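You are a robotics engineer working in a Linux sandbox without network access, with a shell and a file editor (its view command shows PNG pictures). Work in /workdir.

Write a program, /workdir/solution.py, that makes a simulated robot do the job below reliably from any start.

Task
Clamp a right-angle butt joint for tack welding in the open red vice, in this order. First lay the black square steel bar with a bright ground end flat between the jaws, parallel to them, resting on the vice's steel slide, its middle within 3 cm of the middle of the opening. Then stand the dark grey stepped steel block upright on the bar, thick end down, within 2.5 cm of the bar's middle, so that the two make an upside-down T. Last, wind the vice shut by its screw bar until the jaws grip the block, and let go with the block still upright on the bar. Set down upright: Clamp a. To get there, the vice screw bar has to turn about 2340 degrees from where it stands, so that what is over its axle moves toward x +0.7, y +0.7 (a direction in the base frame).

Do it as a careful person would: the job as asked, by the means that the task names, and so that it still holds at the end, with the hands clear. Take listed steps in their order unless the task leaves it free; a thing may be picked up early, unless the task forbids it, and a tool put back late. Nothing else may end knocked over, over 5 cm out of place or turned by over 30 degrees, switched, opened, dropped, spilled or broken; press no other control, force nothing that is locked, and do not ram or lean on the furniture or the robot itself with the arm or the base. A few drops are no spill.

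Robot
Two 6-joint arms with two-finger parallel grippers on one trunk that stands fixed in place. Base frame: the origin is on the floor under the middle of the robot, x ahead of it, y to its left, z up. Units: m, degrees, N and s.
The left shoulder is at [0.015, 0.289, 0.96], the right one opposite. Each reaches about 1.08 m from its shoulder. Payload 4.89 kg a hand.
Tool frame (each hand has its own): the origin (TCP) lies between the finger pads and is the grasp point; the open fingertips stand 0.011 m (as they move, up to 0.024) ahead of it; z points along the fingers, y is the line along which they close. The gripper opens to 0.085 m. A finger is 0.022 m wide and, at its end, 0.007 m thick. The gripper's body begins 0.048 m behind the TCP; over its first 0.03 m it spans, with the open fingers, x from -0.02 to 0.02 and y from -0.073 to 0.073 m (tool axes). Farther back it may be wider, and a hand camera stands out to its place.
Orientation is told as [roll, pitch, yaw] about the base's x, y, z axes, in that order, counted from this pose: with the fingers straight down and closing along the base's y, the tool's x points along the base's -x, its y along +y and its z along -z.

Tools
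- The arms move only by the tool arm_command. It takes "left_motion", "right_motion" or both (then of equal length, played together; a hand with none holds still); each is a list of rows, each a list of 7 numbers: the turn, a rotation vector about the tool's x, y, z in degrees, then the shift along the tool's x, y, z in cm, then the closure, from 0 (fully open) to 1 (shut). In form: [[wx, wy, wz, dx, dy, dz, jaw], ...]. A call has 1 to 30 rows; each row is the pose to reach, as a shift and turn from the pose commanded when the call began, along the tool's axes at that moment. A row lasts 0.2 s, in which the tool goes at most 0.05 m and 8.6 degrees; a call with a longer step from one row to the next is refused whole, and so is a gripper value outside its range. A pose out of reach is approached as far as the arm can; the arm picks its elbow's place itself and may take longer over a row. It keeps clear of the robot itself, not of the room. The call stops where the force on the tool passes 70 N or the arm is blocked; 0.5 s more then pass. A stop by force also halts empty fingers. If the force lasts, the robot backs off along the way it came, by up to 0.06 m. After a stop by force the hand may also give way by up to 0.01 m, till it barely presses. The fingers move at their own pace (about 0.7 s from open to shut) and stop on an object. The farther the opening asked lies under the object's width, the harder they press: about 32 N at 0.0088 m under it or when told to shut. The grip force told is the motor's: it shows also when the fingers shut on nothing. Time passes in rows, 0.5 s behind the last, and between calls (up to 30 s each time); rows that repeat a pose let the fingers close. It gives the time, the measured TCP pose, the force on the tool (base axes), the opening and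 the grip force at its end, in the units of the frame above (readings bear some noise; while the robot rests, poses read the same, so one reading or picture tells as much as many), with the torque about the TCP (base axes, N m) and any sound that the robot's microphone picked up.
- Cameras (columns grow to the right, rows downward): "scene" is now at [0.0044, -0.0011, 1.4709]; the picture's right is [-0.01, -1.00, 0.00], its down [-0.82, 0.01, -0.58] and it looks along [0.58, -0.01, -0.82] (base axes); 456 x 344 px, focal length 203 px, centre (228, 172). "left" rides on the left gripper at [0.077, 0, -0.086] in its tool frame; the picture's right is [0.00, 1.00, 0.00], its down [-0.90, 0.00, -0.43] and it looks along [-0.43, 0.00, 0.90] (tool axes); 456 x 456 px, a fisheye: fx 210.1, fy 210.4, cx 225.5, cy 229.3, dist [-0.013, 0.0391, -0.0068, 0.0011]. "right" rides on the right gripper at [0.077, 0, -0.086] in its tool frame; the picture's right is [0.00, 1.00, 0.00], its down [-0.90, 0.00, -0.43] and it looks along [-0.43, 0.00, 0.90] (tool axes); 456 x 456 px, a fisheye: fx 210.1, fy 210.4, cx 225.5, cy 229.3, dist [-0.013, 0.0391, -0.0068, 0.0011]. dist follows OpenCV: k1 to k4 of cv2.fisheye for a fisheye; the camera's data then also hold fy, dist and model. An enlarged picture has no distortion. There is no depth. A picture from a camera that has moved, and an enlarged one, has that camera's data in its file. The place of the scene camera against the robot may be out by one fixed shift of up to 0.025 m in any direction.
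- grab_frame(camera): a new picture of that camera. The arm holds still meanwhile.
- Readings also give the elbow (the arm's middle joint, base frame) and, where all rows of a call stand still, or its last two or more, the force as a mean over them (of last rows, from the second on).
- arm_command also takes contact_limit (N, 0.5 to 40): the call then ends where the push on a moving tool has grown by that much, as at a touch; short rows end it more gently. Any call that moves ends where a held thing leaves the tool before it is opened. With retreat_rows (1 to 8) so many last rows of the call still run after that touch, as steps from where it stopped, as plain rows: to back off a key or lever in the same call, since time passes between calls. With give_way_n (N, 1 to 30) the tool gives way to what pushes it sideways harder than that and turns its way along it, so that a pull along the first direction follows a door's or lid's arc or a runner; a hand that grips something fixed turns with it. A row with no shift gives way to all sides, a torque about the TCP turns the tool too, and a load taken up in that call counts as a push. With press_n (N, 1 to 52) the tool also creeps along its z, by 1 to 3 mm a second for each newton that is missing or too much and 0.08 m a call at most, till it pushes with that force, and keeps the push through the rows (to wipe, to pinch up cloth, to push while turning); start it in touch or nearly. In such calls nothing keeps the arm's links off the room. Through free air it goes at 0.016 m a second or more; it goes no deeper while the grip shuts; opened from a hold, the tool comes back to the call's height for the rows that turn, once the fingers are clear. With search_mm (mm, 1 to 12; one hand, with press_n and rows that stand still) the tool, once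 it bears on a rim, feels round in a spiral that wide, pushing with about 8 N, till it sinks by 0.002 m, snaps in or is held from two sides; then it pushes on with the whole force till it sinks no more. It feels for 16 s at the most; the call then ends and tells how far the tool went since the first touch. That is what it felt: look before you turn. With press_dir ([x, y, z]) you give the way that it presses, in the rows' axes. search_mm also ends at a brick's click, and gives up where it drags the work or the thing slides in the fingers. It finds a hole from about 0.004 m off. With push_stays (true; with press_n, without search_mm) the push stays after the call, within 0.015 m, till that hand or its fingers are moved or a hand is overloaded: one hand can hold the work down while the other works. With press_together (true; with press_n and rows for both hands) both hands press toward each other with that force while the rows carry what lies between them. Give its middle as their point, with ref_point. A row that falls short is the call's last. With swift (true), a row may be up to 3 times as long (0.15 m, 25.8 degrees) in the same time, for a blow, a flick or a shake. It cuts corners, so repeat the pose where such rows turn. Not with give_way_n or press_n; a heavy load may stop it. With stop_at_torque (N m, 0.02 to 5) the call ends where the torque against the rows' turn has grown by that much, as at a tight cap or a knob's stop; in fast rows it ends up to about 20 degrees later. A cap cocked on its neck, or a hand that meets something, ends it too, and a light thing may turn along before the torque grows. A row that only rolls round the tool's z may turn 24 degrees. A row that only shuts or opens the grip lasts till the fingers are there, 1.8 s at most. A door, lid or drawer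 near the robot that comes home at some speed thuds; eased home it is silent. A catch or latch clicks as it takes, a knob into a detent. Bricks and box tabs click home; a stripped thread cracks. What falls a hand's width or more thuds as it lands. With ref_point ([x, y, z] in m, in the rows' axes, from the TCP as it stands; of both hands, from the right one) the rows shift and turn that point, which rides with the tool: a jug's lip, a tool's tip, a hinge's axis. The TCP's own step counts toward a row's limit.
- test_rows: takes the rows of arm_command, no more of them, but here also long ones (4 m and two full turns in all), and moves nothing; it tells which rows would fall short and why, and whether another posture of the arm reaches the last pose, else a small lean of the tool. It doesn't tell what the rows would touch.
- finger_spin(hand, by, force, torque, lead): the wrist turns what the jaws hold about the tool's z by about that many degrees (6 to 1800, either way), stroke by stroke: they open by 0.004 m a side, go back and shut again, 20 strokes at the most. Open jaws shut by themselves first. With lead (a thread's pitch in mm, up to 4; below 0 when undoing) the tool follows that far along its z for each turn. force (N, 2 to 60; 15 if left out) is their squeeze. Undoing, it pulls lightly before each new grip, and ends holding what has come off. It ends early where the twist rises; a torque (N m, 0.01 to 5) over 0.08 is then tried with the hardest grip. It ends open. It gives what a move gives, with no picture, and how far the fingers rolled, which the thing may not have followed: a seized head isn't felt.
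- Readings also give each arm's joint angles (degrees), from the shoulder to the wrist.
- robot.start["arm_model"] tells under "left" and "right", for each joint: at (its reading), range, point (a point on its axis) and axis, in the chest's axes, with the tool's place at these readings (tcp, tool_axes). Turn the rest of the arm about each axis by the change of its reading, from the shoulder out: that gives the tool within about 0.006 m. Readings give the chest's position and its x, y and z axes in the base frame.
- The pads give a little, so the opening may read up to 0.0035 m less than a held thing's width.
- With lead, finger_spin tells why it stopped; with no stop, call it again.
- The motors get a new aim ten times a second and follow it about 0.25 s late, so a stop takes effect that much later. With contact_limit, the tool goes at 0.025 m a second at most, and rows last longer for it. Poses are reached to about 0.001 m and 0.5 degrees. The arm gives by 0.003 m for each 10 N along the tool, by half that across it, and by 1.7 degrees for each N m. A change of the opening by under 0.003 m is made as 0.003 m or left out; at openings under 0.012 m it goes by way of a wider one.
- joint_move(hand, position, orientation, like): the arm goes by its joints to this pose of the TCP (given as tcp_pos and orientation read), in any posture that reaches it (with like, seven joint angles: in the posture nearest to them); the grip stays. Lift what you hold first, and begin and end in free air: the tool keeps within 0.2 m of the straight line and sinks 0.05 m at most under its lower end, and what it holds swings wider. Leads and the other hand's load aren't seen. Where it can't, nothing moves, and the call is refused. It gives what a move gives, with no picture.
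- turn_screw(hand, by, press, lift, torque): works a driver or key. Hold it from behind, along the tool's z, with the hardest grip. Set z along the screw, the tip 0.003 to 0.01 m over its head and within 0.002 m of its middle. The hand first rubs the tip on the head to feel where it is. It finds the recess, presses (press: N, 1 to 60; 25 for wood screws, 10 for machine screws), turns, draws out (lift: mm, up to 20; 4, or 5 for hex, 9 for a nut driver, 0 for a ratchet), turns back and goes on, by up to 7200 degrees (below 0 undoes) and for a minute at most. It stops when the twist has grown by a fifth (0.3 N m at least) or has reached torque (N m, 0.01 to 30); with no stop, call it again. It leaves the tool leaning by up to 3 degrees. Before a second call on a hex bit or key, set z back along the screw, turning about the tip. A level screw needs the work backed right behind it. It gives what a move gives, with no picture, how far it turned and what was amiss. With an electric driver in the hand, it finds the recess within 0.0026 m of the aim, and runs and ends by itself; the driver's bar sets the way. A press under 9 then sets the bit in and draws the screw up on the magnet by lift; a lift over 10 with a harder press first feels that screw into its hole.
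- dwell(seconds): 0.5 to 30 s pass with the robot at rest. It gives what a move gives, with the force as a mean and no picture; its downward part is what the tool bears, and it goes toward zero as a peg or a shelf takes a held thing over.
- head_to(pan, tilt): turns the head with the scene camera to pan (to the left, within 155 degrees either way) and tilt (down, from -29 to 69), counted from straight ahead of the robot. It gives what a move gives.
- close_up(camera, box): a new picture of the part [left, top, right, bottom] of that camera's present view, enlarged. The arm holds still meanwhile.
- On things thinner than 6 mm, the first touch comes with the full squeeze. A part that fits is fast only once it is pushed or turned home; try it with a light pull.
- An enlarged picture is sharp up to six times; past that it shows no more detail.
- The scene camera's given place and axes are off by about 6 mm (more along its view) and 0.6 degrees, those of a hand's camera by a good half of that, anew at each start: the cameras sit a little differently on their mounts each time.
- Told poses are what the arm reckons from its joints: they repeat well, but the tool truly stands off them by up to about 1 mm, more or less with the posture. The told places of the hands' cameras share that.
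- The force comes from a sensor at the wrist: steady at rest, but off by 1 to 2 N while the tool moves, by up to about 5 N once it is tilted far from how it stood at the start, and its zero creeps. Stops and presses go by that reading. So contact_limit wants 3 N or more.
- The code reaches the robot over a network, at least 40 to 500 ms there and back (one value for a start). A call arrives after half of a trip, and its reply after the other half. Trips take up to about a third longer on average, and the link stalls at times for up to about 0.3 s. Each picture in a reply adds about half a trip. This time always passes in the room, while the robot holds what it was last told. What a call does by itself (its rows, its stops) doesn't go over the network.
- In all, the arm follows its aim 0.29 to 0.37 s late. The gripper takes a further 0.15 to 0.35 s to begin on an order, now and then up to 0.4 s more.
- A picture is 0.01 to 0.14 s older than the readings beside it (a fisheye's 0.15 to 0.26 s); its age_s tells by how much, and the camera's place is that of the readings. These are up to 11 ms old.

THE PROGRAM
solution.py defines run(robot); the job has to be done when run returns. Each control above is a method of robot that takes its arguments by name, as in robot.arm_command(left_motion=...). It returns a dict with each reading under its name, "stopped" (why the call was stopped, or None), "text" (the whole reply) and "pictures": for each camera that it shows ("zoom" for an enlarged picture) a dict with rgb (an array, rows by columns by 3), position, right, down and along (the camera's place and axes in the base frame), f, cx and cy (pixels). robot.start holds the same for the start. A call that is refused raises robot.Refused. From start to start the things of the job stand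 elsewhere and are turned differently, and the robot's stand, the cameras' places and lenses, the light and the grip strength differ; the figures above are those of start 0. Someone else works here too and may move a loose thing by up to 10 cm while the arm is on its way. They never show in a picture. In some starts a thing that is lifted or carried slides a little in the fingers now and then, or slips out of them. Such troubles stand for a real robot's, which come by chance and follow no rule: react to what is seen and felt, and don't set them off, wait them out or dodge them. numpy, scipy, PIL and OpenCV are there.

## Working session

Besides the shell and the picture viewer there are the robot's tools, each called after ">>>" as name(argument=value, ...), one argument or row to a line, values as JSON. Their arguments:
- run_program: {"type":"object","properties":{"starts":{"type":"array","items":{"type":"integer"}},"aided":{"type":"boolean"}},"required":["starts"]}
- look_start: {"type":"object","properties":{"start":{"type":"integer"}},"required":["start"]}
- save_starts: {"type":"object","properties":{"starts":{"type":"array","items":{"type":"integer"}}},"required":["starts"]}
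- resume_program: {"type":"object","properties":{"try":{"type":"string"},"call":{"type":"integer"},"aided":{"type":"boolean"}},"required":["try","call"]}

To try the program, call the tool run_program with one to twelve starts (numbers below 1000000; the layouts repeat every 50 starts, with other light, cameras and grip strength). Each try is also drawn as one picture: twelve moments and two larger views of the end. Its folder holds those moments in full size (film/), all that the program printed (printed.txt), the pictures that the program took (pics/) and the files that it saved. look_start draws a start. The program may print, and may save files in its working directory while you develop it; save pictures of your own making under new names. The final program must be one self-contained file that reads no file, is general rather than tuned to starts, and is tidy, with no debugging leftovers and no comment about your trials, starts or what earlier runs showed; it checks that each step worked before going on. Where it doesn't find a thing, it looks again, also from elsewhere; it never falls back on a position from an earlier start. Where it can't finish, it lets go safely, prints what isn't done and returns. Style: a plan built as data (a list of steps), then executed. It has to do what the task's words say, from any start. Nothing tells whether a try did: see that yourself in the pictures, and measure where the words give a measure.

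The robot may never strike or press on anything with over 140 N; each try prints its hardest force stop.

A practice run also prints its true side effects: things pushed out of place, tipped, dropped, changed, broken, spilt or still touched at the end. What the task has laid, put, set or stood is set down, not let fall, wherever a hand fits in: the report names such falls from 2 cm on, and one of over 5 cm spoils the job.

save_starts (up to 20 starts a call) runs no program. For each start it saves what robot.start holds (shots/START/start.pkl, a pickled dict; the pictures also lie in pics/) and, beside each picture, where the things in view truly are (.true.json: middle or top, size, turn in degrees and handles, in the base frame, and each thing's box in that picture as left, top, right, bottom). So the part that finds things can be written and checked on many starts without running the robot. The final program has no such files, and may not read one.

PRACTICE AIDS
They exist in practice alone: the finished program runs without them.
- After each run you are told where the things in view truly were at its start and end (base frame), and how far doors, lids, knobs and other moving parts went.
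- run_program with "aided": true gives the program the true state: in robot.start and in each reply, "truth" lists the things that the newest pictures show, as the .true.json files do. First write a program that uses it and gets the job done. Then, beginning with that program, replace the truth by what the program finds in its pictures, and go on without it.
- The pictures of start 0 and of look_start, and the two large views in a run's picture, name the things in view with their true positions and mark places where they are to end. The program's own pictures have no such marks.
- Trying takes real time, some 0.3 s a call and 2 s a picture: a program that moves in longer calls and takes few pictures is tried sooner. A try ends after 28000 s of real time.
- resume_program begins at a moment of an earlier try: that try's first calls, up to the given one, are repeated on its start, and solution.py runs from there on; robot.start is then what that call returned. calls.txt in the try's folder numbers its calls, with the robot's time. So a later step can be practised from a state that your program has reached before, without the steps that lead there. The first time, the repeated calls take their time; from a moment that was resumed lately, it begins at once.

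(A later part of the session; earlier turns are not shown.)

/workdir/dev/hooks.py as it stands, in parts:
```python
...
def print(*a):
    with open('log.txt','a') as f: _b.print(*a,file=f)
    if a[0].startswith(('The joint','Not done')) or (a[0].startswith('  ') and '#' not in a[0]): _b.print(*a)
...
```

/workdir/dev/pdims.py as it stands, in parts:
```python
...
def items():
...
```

>>> run_program(
  starts=[40,41,42,43,44,45,46,47,48,49],
)

```text
start 40: the program ran to its end; ended at 420 s after 200 calls; force stops 0; side effects: none; picture: runs/034_start40/film.png
truly, at the start (base frame, m): ground steel billet middle [0.783, -0.055, 0.736], turned -45.0 degrees; vice jaw middle [0.544, -0.077, 0.79], slid to 0.07 (shut 0.0, open 0.08); spare clamp jaw middle [0.91, 0.138, 0.763], turned 33.0 degrees; vice screw bar middle [0.491, -0.025, 0.766], turned to 4200.0 degrees (shut 0.0, open 200.0); current dial middle [0.846, -0.407, 0.83], turned to 0.0 degrees (shut 0.0, open 180.0); welder power switch middle [0.916, -0.336, 0.83], turned to 0.0 degrees (shut 0.0, open 90.0)
truly, at the end (base frame, m): ground steel billet middle [0.584, -0.117, 0.798], turned -45.0 degrees; vice jaw middle [0.573, -0.106, 0.79], slid to 0.0295 (shut 0.0, open 0.08); spare clamp jaw middle [0.583, -0.114, 0.858], turned -45.0 degrees; vice screw bar middle [0.52, -0.053, 0.766], turned to 1771.2 degrees (shut 0.0, open 200.0)
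truly, parts that move: vice jaw slides from 0 (shut) to 80 (open) mm: 70 at the start, 29.5 to 70 on the way, 29.5 at the end; vice screw bar turns from 0 (shut) to 200 (open) degrees: 4200 at the start, 1771.2 to 4200 on the way, 1771.2 at the end; current dial turns from 0 (shut) to 180 (open) degrees: 0 at the start, 0 to 0 on the way, 0 at the end; welder power switch turns from 0 (shut) to 90 (open) degrees: 0 at the start, 0 to 0 on the way, 0 at the end; welding tool arm slides from 0 (shut) to 68 (open) mm: -0 at the start, -0 to -0 on the way, -0 at the end; welding arm outer link turns from 0 (shut) to -200 (open) degrees: 0 at the start, 0 to 0 on the way, 0 at the end; torch trigger slides from 0 (shut) to 6 (open) mm: -0 at the start, -0 to -0 on the way, -0 at the end
find the vice
measure the vice and the cameras
lay the bar on the slide
draw the bar to the moving jaw
stand the block on the bar
wind the vice shut on the block
The joint is clamped.

start 41: the program ran to its end; ended at 710 s after 370 calls; force stops 0; side effects: none; picture: runs/034_start41/film.png
truly, at the start (base frame, m): ground steel billet middle [0.753, -0.095, 0.736], turned -45.0 degrees; vice jaw middle [0.544, -0.077, 0.79], slid to 0.07 (shut 0.0, open 0.08); spare clamp jaw middle [0.886, 0.112, 0.763], turned 135.0 degrees; vice screw bar middle [0.491, -0.025, 0.766], turned to 4200.0 degrees (shut 0.0, open 200.0); current dial middle [0.846, -0.407, 0.83], turned to 0.0 degrees (shut 0.0, open 180.0); welder power switch middle [0.916, -0.337, 0.83], turned to 0.0 degrees (shut 0.0, open 90.0); hand welding shield middle [1.025, -0.53, 1.039], turned -135.0 degrees
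truly, at the end (base frame, m): ground steel billet middle [0.585, -0.118, 0.798], turned -45.0 degrees; vice jaw middle [0.573, -0.106, 0.79], slid to 0.0295 (shut 0.0, open 0.08); spare clamp jaw middle [0.583, -0.115, 0.858], turned 135.0 degrees; vice screw bar middle [0.52, -0.053, 0.766], turned to 1771.0 degrees (shut 0.0, open 200.0)
truly, parts that move: vice jaw slides from 0 (shut) to 80 (open) mm: 70 at the start, 29.5 to 70 on the way, 29.5 at the end; vice screw bar turns from 0 (shut) to 200 (open) degrees: 4200 at the start, 1771 to 4200 on the way, 1771 at the end; current dial turns from 0 (shut) to 180 (open) degrees: 0 at the start, 0 to 0 on the way, 0 at the end; welder power switch turns from 0 (shut) to 90 (open) degrees: 0 at the start, 0 to 0 on the way, 0 at the end; welding tool arm slides from 0 (shut) to 68 (open) mm: -0 at the start, -0 to -0 on the way, -0 at the end; welding arm outer link turns from 0 (shut) to -200 (open) degrees: 0 at the start, 0 to 0 on the way, 0 at the end; torch trigger slides from 0 (shut) to 6 (open) mm: -0 at the start, -0 to -0 on the way, -0 at the end
find the vice
measure the vice and the cameras
lay the bar on the slide
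  stopped in row 4 (right hand): the held thing left the tool; the commanded pose is now the measured one
lay the bar on the slide
  the bar is not where it was seen
lay the bar on the slide
  stopped in row 4 (right hand): the held thing left the tool; the commanded pose is now the measured one
lay the bar on the slide
draw the bar to the moving jaw
stand the block on the bar
wind the vice shut on the block
The joint is clamped.

start 42: the program ran to its end; ended at 558 s after 226 calls; force stops 0; side effects: none; picture: runs/034_start42/film.png
truly, at the start (base frame, m): ground steel billet middle [0.708, -0.274, 0.736], turned -45.0 degrees; vice jaw middle [0.544, -0.077, 0.79], slid to 0.07 (shut 0.0, open 0.08); spare clamp jaw middle [0.98, 0.153, 0.763], turned 83.0 degrees; vice screw bar middle [0.491, -0.025, 0.766], turned to 4200.0 degrees (shut 0.0, open 200.0); current dial middle [0.846, -0.407, 0.83], turned to 0.0 degrees (shut 0.0, open 180.0); welder power switch middle [0.916, -0.336, 0.83], turned to 0.0 degrees (shut 0.0, open 90.0)
truly, at the end (base frame, m): ground steel billet middle [0.585, -0.119, 0.798], turned -45.0 degrees; vice jaw middle [0.573, -0.106, 0.79], slid to 0.0295 (shut 0.0, open 0.08); spare clamp jaw middle [0.581, -0.116, 0.858], turned -45.0 degrees; vice screw bar middle [0.52, -0.053, 0.766], turned to 1769.6 degrees (shut 0.0, open 200.0)
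truly, parts that move: vice jaw slides from 0 (shut) to 80 (open) mm: 70 at the start, 29.5 to 70 on the way, 29.5 at the end; vice screw bar turns from 0 (shut) to 200 (open) degrees: 4200 at the start, 1769.6 to 4200 on the way, 1769.6 at the end; current dial turns from 0 (shut) to 180 (open) degrees: 0 at the start, 0 to 0 on the way, 0 at the end; welder power switch turns from 0 (shut) to 90 (open) degrees: 0 at the start, 0 to 0 on the way, 0 at the end; welding tool arm slides from 0 (shut) to 68 (open) mm: -0 at the start, -0 to -0 on the way, -0 at the end; welding arm outer link turns from 0 (shut) to -200 (open) degrees: 0 at the start, 0 to 0 on the way, 0 at the end; torch trigger slides from 0 (shut) to 6 (open) mm: -0 at the start, -0 to -0 on the way, -0 at the end
find the vice
measure the vice and the cameras
lay the bar on the slide
draw the bar to the moving jaw
stand the block on the bar
wind the vice shut on the block
The joint is clamped.

start 43: the program ran to its end; ended at 475 s after 200 calls; force stops 0; side effects: none; picture: runs/034_start43/film.png
truly, at the start (base frame, m): ground steel billet middle [0.789, 0.027, 0.736], turned -45.0 degrees; vice jaw middle [0.509, -0.042, 0.79], slid to 0.07 (shut 0.0, open 0.08); spare clamp jaw middle [0.958, 0.189, 0.763], turned 47.0 degrees; vice screw bar middle [0.456, 0.011, 0.766], turned to 4200.0 degrees (shut 0.0, open 200.0); current dial middle [0.811, -0.372, 0.83], turned to 0.0 degrees (shut 0.0, open 180.0); welder power switch middle [0.881, -0.301, 0.83], turned to 0.0 degrees (shut 0.0, open 90.0)
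truly, at the end (base frame, m): ground steel billet middle [0.551, -0.084, 0.798], turned -45.0 degrees; vice jaw middle [0.537, -0.071, 0.79], slid to 0.0295 (shut 0.0, open 0.08); spare clamp jaw middle [0.547, -0.08, 0.858], turned -45.0 degrees; vice screw bar middle [0.485, -0.018, 0.766], turned to 1771.7 degrees (shut 0.0, open 200.0)
truly, parts that move: vice jaw slides from 0 (shut) to 80 (open) mm: 70 at the start, 29.5 to 70 on the way, 29.5 at the end; vice screw bar turns from 0 (shut) to 200 (open) degrees: 4200 at the start, 1771.7 to 4200 on the way, 1771.7 at the end; current dial turns from 0 (shut) to 180 (open) degrees: 0 at the start, 0 to 0 on the way, 0 at the end; welder power switch turns from 0 (shut) to 90 (open) degrees: 0 at the start, 0 to 0 on the way, 0 at the end; welding tool arm slides from 0 (shut) to 68 (open) mm: -0 at the start, -0 to -0 on the way, -0 at the end; welding arm outer link turns from 0 (shut) to -200 (open) degrees: 0 at the start, 0 to 0 on the way, 0 at the end; torch trigger slides from 0 (shut) to 6 (open) mm: -0 at the start, -0 to -0 on the way, -0 at the end
find the vice
measure the vice and the cameras
lay the bar on the slide
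draw the bar to the moving jaw
stand the block on the bar
wind the vice shut on the block
The joint is clamped.

start 44: the program ran to its end; ended at 443 s after 196 calls; force stops 0; side effects: none; picture: runs/034_start44/film.png
truly, at the start (base frame, m): ground steel billet middle [0.844, 0.107, 0.736], turned -45.0 degrees; vice jaw middle [0.509, -0.042, 0.79], slid to 0.07 (shut 0.0, open 0.08); spare clamp jaw middle [0.94, 0.175, 0.763], turned -62.0 degrees; vice screw bar middle [0.456, 0.011, 0.766], turned to 4200.0 degrees (shut 0.0, open 200.0); current dial middle [0.811, -0.372, 0.83], turned to 0.0 degrees (shut 0.0, open 180.0); welder power switch middle [0.881, -0.301, 0.83], turned to 0.0 degrees (shut 0.0, open 90.0)
truly, at the end (base frame, m): ground steel billet middle [0.551, -0.083, 0.798], turned -45.0 degrees; vice jaw middle [0.537, -0.071, 0.79], slid to 0.0295 (shut 0.0, open 0.08); spare clamp jaw middle [0.547, -0.08, 0.858], turned -45.0 degrees; vice screw bar middle [0.485, -0.018, 0.766], turned to 1770.9 degrees (shut 0.0, open 200.0)
truly, parts that move: vice jaw slides from 0 (shut) to 80 (open) mm: 70 at the start, 29.5 to 70 on the way, 29.5 at the end; vice screw bar turns from 0 (shut) to 200 (open) degrees: 4200 at the start, 1770.9 to 4200 on the way, 1770.9 at the end; current dial turns from 0 (shut) to 180 (open) degrees: 0 at the start, 0 to 0 on the way, 0 at the end; welder power switch turns from 0 (shut) to 90 (open) degrees: 0 at the start, 0 to 0 on the way, 0 at the end; welding tool arm slides from 0 (shut) to 68 (open) mm: -0 at the start, -0 to -0 on the way, -0 at the end; welding arm outer link turns from 0 (shut) to -200 (open) degrees: 0 at the start, 0 to 0 on the way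, 0 at the end; torch trigger slides from 0 (shut) to 6 (open) mm: -0 at the start, -0 to -0 on the way, -0 at the end
find the vice
measure the vice and the cameras
lay the bar on the slide
draw the bar to the moving jaw
stand the block on the bar
wind the vice shut on the block
The joint is clamped.

start 45: the program ran to its end; ended at 517 s after 244 calls; force stops 0; side effects: none; picture: runs/034_start45/film.png
truly, at the start (base frame, m): ground steel billet middle [0.71, -0.027, 0.736], turned -45.0 degrees; vice jaw middle [0.544, -0.077, 0.79], slid to 0.07 (shut 0.0, open 0.08); spare clamp jaw middle [0.938, 0.121, 0.763], turned 30.0 degrees; vice screw bar middle [0.491, -0.025, 0.766], turned to 4200.0 degrees (shut 0.0, open 200.0); current dial middle [0.846, -0.407, 0.83], turned to 0.0 degrees (shut 0.0, open 180.0); welder power switch middle [0.916, -0.336, 0.83], turned to 0.0 degrees (shut 0.0, open 90.0)
truly, at the end (base frame, m): ground steel billet middle [0.586, -0.117, 0.798], turned -45.0 degrees; vice jaw middle [0.573, -0.106, 0.79], slid to 0.0295 (shut 0.0, open 0.08); spare clamp jaw middle [0.583, -0.115, 0.858], turned -45.0 degrees; vice screw bar middle [0.52, -0.053, 0.766], turned to 1771.2 degrees (shut 0.0, open 200.0)
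truly, parts that move: vice jaw slides from 0 (shut) to 80 (open) mm: 70 at the start, 29.5 to 70 on the way, 29.5 at the end; vice screw bar turns from 0 (shut) to 200 (open) degrees: 4200 at the start, 1771.2 to 4200 on the way, 1771.2 at the end; current dial turns from 0 (shut) to 180 (open) degrees: 0 at the start, 0 to 0 on the way, 0 at the end; welder power switch turns from 0 (shut) to 90 (open) degrees: 0 at the start, 0 to 0 on the way, 0 at the end; welding tool arm slides from 0 (shut) to 68 (open) mm: -0 at the start, -0 to -0 on the way, -0 at the end; welding arm outer link turns from 0 (shut) to -200 (open) degrees: 0 at the start, 0 to 0 on the way, 0 at the end; torch trigger slides from 0 (shut) to 6 (open) mm: -0 at the start, -0 to -0 on the way, -0 at the end
find the vice
measure the vice and the cameras
lay the bar on the slide
  the bar is not where it was seen
lay the bar on the slide
draw the bar to the moving jaw
stand the block on the bar
wind the vice shut on the block
The joint is clamped.

start 46: the program ran to its end; ended at 641 s after 329 calls; force stops 0; side effects: none; picture: runs/034_start46/film.png
truly, at the start (base frame, m): ground steel billet middle [0.775, -0.144, 0.736], turned -45.0 degrees; vice jaw middle [0.544, -0.077, 0.79], slid to 0.07 (shut 0.0, open 0.08); spare clamp jaw middle [0.979, 0.084, 0.763], turned -65.0 degrees; vice screw bar middle [0.491, -0.025, 0.766], turned to 4200.0 degrees (shut 0.0, open 200.0); current dial middle [0.846, -0.407, 0.83], turned to 0.0 degrees (shut 0.0, open 180.0); welder power switch middle [0.916, -0.336, 0.83], turned to 0.0 degrees (shut 0.0, open 90.0); hand welding shield middle [1.025, -0.53, 1.039], turned -135.0 degrees
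truly, at the end (base frame, m): ground steel billet middle [0.586, -0.119, 0.798], turned -45.0 degrees; vice jaw middle [0.573, -0.106, 0.79], slid to 0.0295 (shut 0.0, open 0.08); spare clamp jaw middle [0.583, -0.114, 0.858], turned -45.0 degrees; vice screw bar middle [0.52, -0.053, 0.766], turned to 1770.3 degrees (shut 0.0, open 200.0)
truly, parts that move: vice jaw slides from 0 (shut) to 80 (open) mm: 70 at the start, 29.5 to 70 on the way, 29.5 at the end; vice screw bar turns from 0 (shut) to 200 (open) degrees: 4200 at the start, 1770.3 to 4200 on the way, 1770.3 at the end; current dial turns from 0 (shut) to 180 (open) degrees: 0 at the start, 0 to 0 on the way, 0 at the end; welder power switch turns from 0 (shut) to 90 (open) degrees: 0 at the start, 0 to 0 on the way, 0 at the end; welding tool arm slides from 0 (shut) to 68 (open) mm: -0 at the start, -0 to -0 on the way, -0 at the end; welding arm outer link turns from 0 (shut) to -200 (open) degrees: 0 at the start, 0 to 0 on the way, 0 at the end; torch trigger slides from 0 (shut) to 6 (open) mm: -0 at the start, -0 to -0 on the way, -0 at the end
find the vice
measure the vice and the cameras
lay the bar on the slide
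  stopped in row 6 (right hand): the held thing left the tool; the commanded pose is now the measured one
lay the bar on the slide
draw the bar to the moving jaw
stand the block on the bar
  stopped in row 4 (right hand): the held thing left the tool; the commanded pose is now the measured one
stand the block on the bar
wind the vice shut on the block
The joint is clamped.

start 47: the program ran to its end; ended at 594 s after 270 calls; force stops 0; side effects: none; picture: runs/034_start47/film.png
truly, at the start (base frame, m): ground steel billet middle [0.946, -0.115, 0.736], turned -45.0 degrees; vice jaw middle [0.615, -0.077, 0.79], slid to 0.07 (shut 0.0, open 0.08); spare clamp jaw middle [0.953, 0.139, 0.763], turned -33.0 degrees; vice screw bar middle [0.562, -0.025, 0.766], turned to 4200.0 degrees (shut 0.0, open 200.0); current dial middle [0.917, -0.407, 0.83], turned to 0.0 degrees (shut 0.0, open 180.0); welder power switch middle [0.987, -0.337, 0.83], turned to 0.0 degrees (shut 0.0, open 90.0); hand welding shield middle [1.096, -0.53, 1.039], turned -135.0 degrees
truly, at the end (base frame, m): ground steel billet middle [0.656, -0.118, 0.798], turned -45.0 degrees; vice jaw middle [0.644, -0.106, 0.79], slid to 0.0295 (shut 0.0, open 0.08); spare clamp jaw middle [0.653, -0.116, 0.858], turned -45.0 degrees; vice screw bar middle [0.591, -0.053, 0.766], turned to 1770.7 degrees (shut 0.0, open 200.0)
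truly, parts that move: vice jaw slides from 0 (shut) to 80 (open) mm: 70 at the start, 29.5 to 70 on the way, 29.5 at the end; vice screw bar turns from 0 (shut) to 200 (open) degrees: 4200 at the start, 1770.7 to 4200 on the way, 1770.7 at the end; current dial turns from 0 (shut) to 180 (open) degrees: 0 at the start, 0 to 0 on the way, 0 at the end; welder power switch turns from 0 (shut) to 90 (open) degrees: 0 at the start, 0 to 0 on the way, 0 at the end; welding tool arm slides from 0 (shut) to 68 (open) mm: -0 at the start, -0 to -0 on the way, -0 at the end; welding arm outer link turns from 0 (shut) to -200 (open) degrees: 0 at the start, 0 to 0 on the way, 0 at the end; torch trigger slides from 0 (shut) to 6 (open) mm: -0 at the start, -0 to -0 on the way, -0 at the end
find the vice
measure the vice and the cameras
lay the bar on the slide
  the bar is not where it was seen
lay the bar on the slide
draw the bar to the moving jaw
stand the block on the bar
wind the vice shut on the block
The joint is clamped.

start 48: the program ran to its end; ended at 444 s after 208 calls; force stops 0; side effects: none; picture: runs/034_start48/film.png
truly, at the start (base frame, m): ground steel billet middle [0.748, -0.001, 0.736], turned -45.0 degrees; vice jaw middle [0.544, -0.077, 0.79], slid to 0.07 (shut 0.0, open 0.08); spare clamp jaw middle [0.83, 0.069, 0.763], turned 117.0 degrees; vice screw bar middle [0.491, -0.025, 0.766], turned to 4200.0 degrees (shut 0.0, open 200.0); current dial middle [0.846, -0.407, 0.83], turned to 0.0 degrees (shut 0.0, open 180.0); welder power switch middle [0.916, -0.337, 0.83], turned to 0.0 degrees (shut 0.0, open 90.0)
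truly, at the end (base frame, m): ground steel billet middle [0.585, -0.119, 0.798], turned -45.0 degrees; vice jaw middle [0.573, -0.106, 0.79], slid to 0.0295 (shut 0.0, open 0.08); spare clamp jaw middle [0.582, -0.115, 0.858], turned -45.0 degrees; vice screw bar middle [0.52, -0.053, 0.766], turned to 1772.1 degrees (shut 0.0, open 200.0)
truly, parts that move: vice jaw slides from 0 (shut) to 80 (open) mm: 70 at the start, 29.5 to 70 on the way, 29.5 at the end; vice screw bar turns from 0 (shut) to 200 (open) degrees: 4200 at the start, 1772.1 to 4200 on the way, 1772.1 at the end; current dial turns from 0 (shut) to 180 (open) degrees: 0 at the start, 0 to 0 on the way, 0 at the end; welder power switch turns from 0 (shut) to 90 (open) degrees: 0 at the start, 0 to 0 on the way, 0 at the end; welding tool arm slides from 0 (shut) to 68 (open) mm: -0 at the start, -0 to -0 on the way, -0 at the end; welding arm outer link turns from 0 (shut) to -200 (open) degrees: 0 at the start, 0 to 0 on the way, 0 at the end; torch trigger slides from 0 (shut) to 6 (open) mm: -0 at the start, -0 to -0 on the way, -0 at the end
find the vice
measure the vice and the cameras
lay the bar on the slide
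draw the bar to the moving jaw
stand the block on the bar
wind the vice shut on the block
The joint is clamped.

start 49: the program ran to its end; ended at 637 s after 302 calls; force stops 0; side effects: none; picture: runs/034_start49/film.png
truly, at the start (base frame, m): ground steel billet middle [0.783, -0.297, 0.736], turned -45.0 degrees; vice jaw middle [0.544, -0.077, 0.79], slid to 0.07 (shut 0.0, open 0.08); spare clamp jaw middle [0.948, 0.156, 0.763], turned 39.0 degrees; vice screw bar middle [0.491, -0.025, 0.766], turned to 4200.0 degrees (shut 0.0, open 200.0); current dial middle [0.846, -0.407, 0.83], turned to 0.0 degrees (shut 0.0, open 180.0); welder power switch middle [0.916, -0.337, 0.83], turned to 0.0 degrees (shut 0.0, open 90.0)
truly, at the end (base frame, m): ground steel billet middle [0.587, -0.12, 0.798], turned -45.0 degrees; vice jaw middle [0.573, -0.106, 0.79], slid to 0.0295 (shut 0.0, open 0.08); spare clamp jaw middle [0.582, -0.116, 0.858], turned -45.0 degrees; vice screw bar middle [0.52, -0.053, 0.766], turned to 1769.1 degrees (shut 0.0, open 200.0)
truly, parts that move: vice jaw slides from 0 (shut) to 80 (open) mm: 70 at the start, 29.5 to 70 on the way, 29.5 at the end; vice screw bar turns from 0 (shut) to 200 (open) degrees: 4200 at the start, 1769.1 to 4200 on the way, 1769.1 at the end; current dial turns from 0 (shut) to 180 (open) degrees: 0 at the start, 0 to 0 on the way, 0 at the end; welder power switch turns from 0 (shut) to 90 (open) degrees: 0 at the start, 0 to 0 on the way, 0 at the end; welding tool arm slides from 0 (shut) to 68 (open) mm: -0 at the start, -0 to -0 on the way, -0 at the end; welding arm outer link turns from 0 (shut) to -200 (open) degrees: 0 at the start, 0 to 0 on the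 way, 0 at the end; torch trigger slides from 0 (shut) to 6 (open) mm: -0 at the start, -0 to -0 on the way, -0 at the end
find the vice
measure the vice and the cameras
lay the bar on the slide
  stopped in row 6 (right hand): the held thing left the tool; the commanded pose is now the measured one
lay the bar on the slide
  the bar is not where it was seen
lay the bar on the slide
draw the bar to the moving jaw
stand the block on the bar
wind the vice shut on the block
The joint is clamped.
```

```bash
cd /workdir; ls runs/034_start40 runs/034_start40/pics | tail -14; python - <<'E'
import glob,cv2,numpy as np
ims=[]
for s in range(40,50):
    f=sorted(glob.glob(f'/workdir/runs/034_start{s}/pics/*.png'))
    for g in (f[-2],):
        im=cv2.resize(cv2.imread(g),(380,380)); im=np.clip(im*min(2.2,210/np.percentile(im,97)),0,255).astype(np.uint8)
        cv2.putText(im,str(s),(8,28),0,0.9,(0,255,255),2); ims.append(im)
cv2.imwrite('/workdir/dev/final10.png',np.vstack([np.hstack(ims[:5]),np.hstack(ims[5:])]))
E={40:((.584,-.117),(.583,-.114),(.573,-.106)),41:((.585,-.118),(.583,-.115),(.573,-.106)),42:((.585,-.119),(.581,-.116),(.573,-.106)),43:((.551,-.084),(.547,-.08),(.537,-.071)),44:((.551,-.083),(.547,-.08),(.537,-.071)),45:((.586,-.117),(.583,-.115),(.573,-.106)),46:((.586,-.119),(.583,-.114),(.573,-.106)),47:((.656,-.118),(.653,-.116),(.644,-.106)),48:((.585,-.119),(.582,-.115),(.573,-.106)),49:((.587,-.12),(.582,-.116),(.573,-.106))}
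for s,(b,k,j) in E.items(): print(s,'block to bar %.1f mm'%(1e3*np.hypot(*np.subtract(b,k))))
E
md5sum solution.py runs/034_start40/solution.py
```

```text
170_zoom.json
170_zoom.png
184_zoom.json
184_zoom.png
188_zoom.json
188_zoom.png
192_zoom.json
192_zoom.png
226_zoom.json
226_zoom.png
230_zoom.json
230_zoom.png
234_zoom.json
234_zoom.png
40 block to bar 3.2 mm
41 block to bar 3.6 mm
42 block to bar 5.0 mm
43 block to bar 5.7 mm
44 block to bar 5.0 mm
45 block to bar 3.6 mm
46 block to bar 5.8 mm
47 block to bar 3.6 mm
48 block to bar 5.0 mm
49 block to bar 6.4 mm
edfc9edfcbecf6de3c84811387bbfca8  solution.py
edfc9edfcbecf6de3c84811387bbfca8  runs/034_start40/solution.py
```

View /workdir/dev/final10.png

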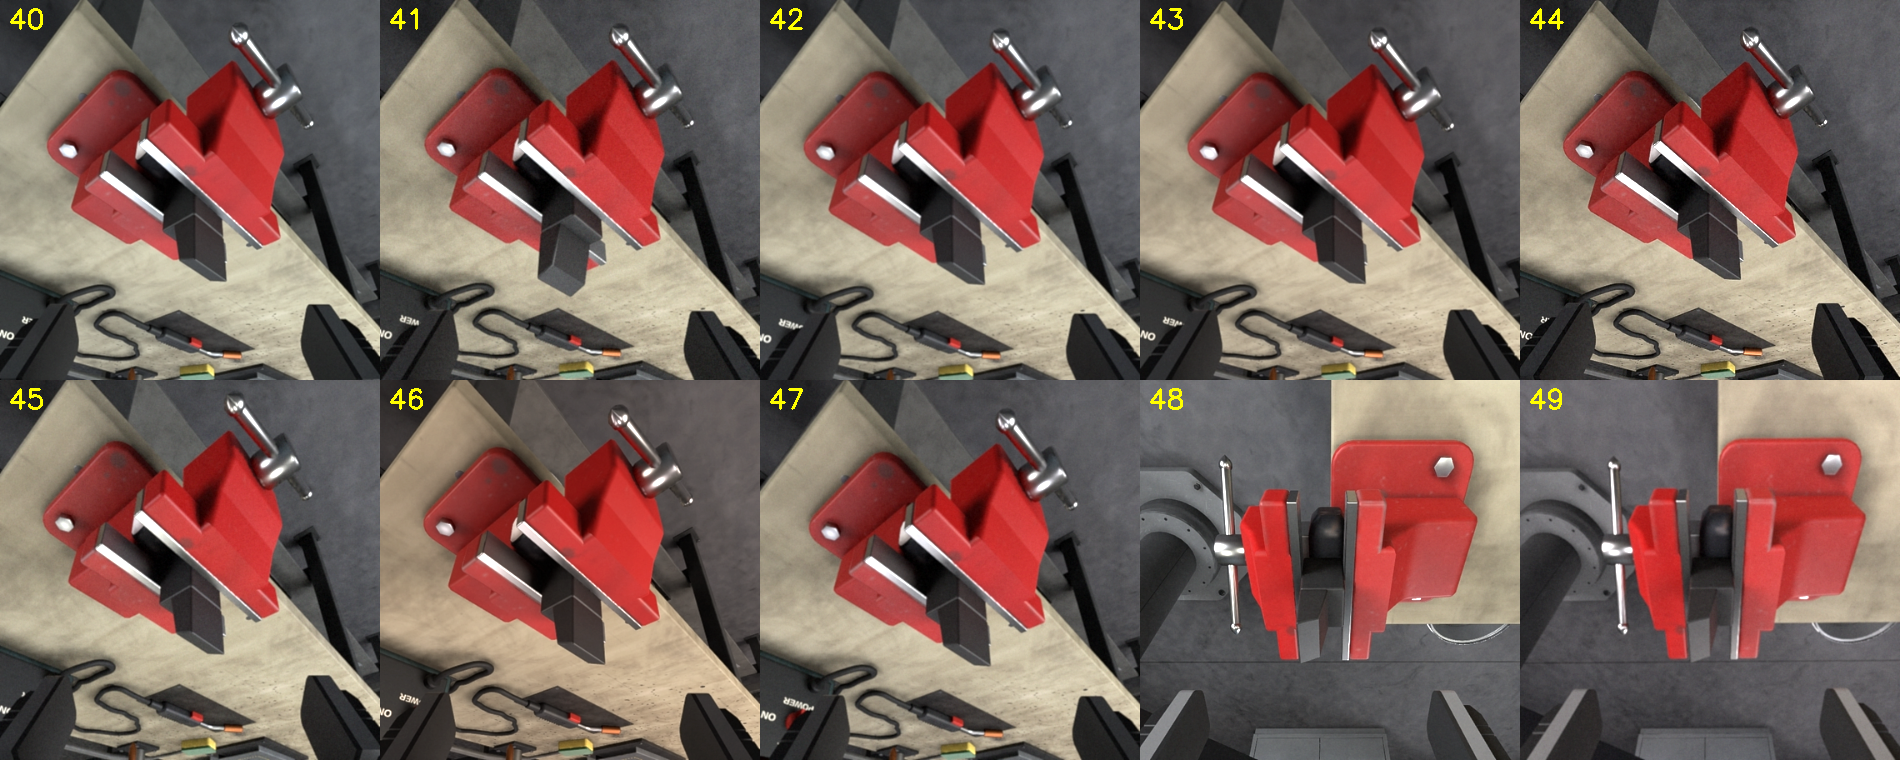

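View /workdir/runs/034_start46/film.png

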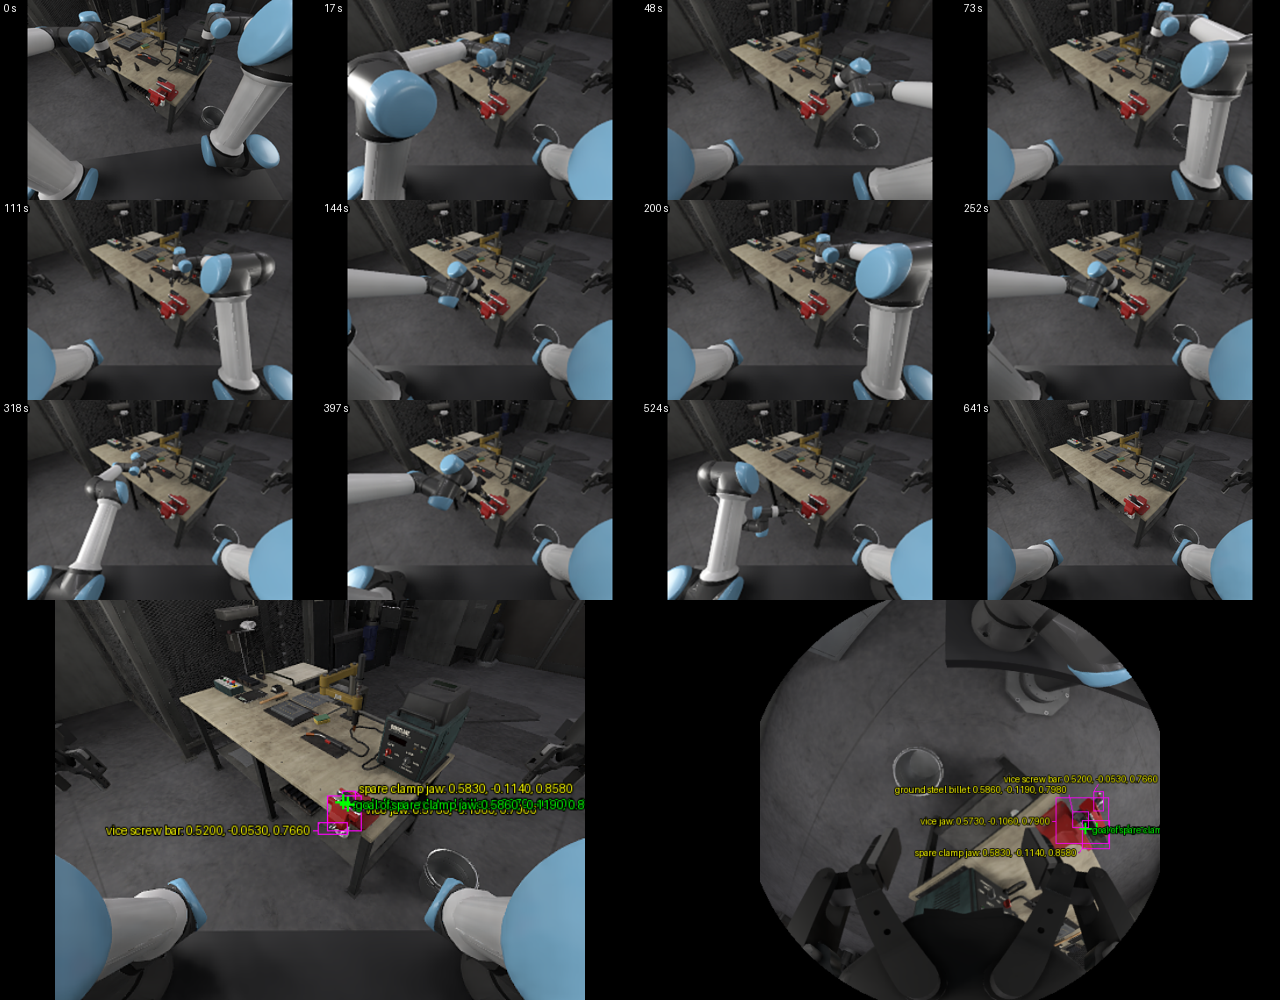

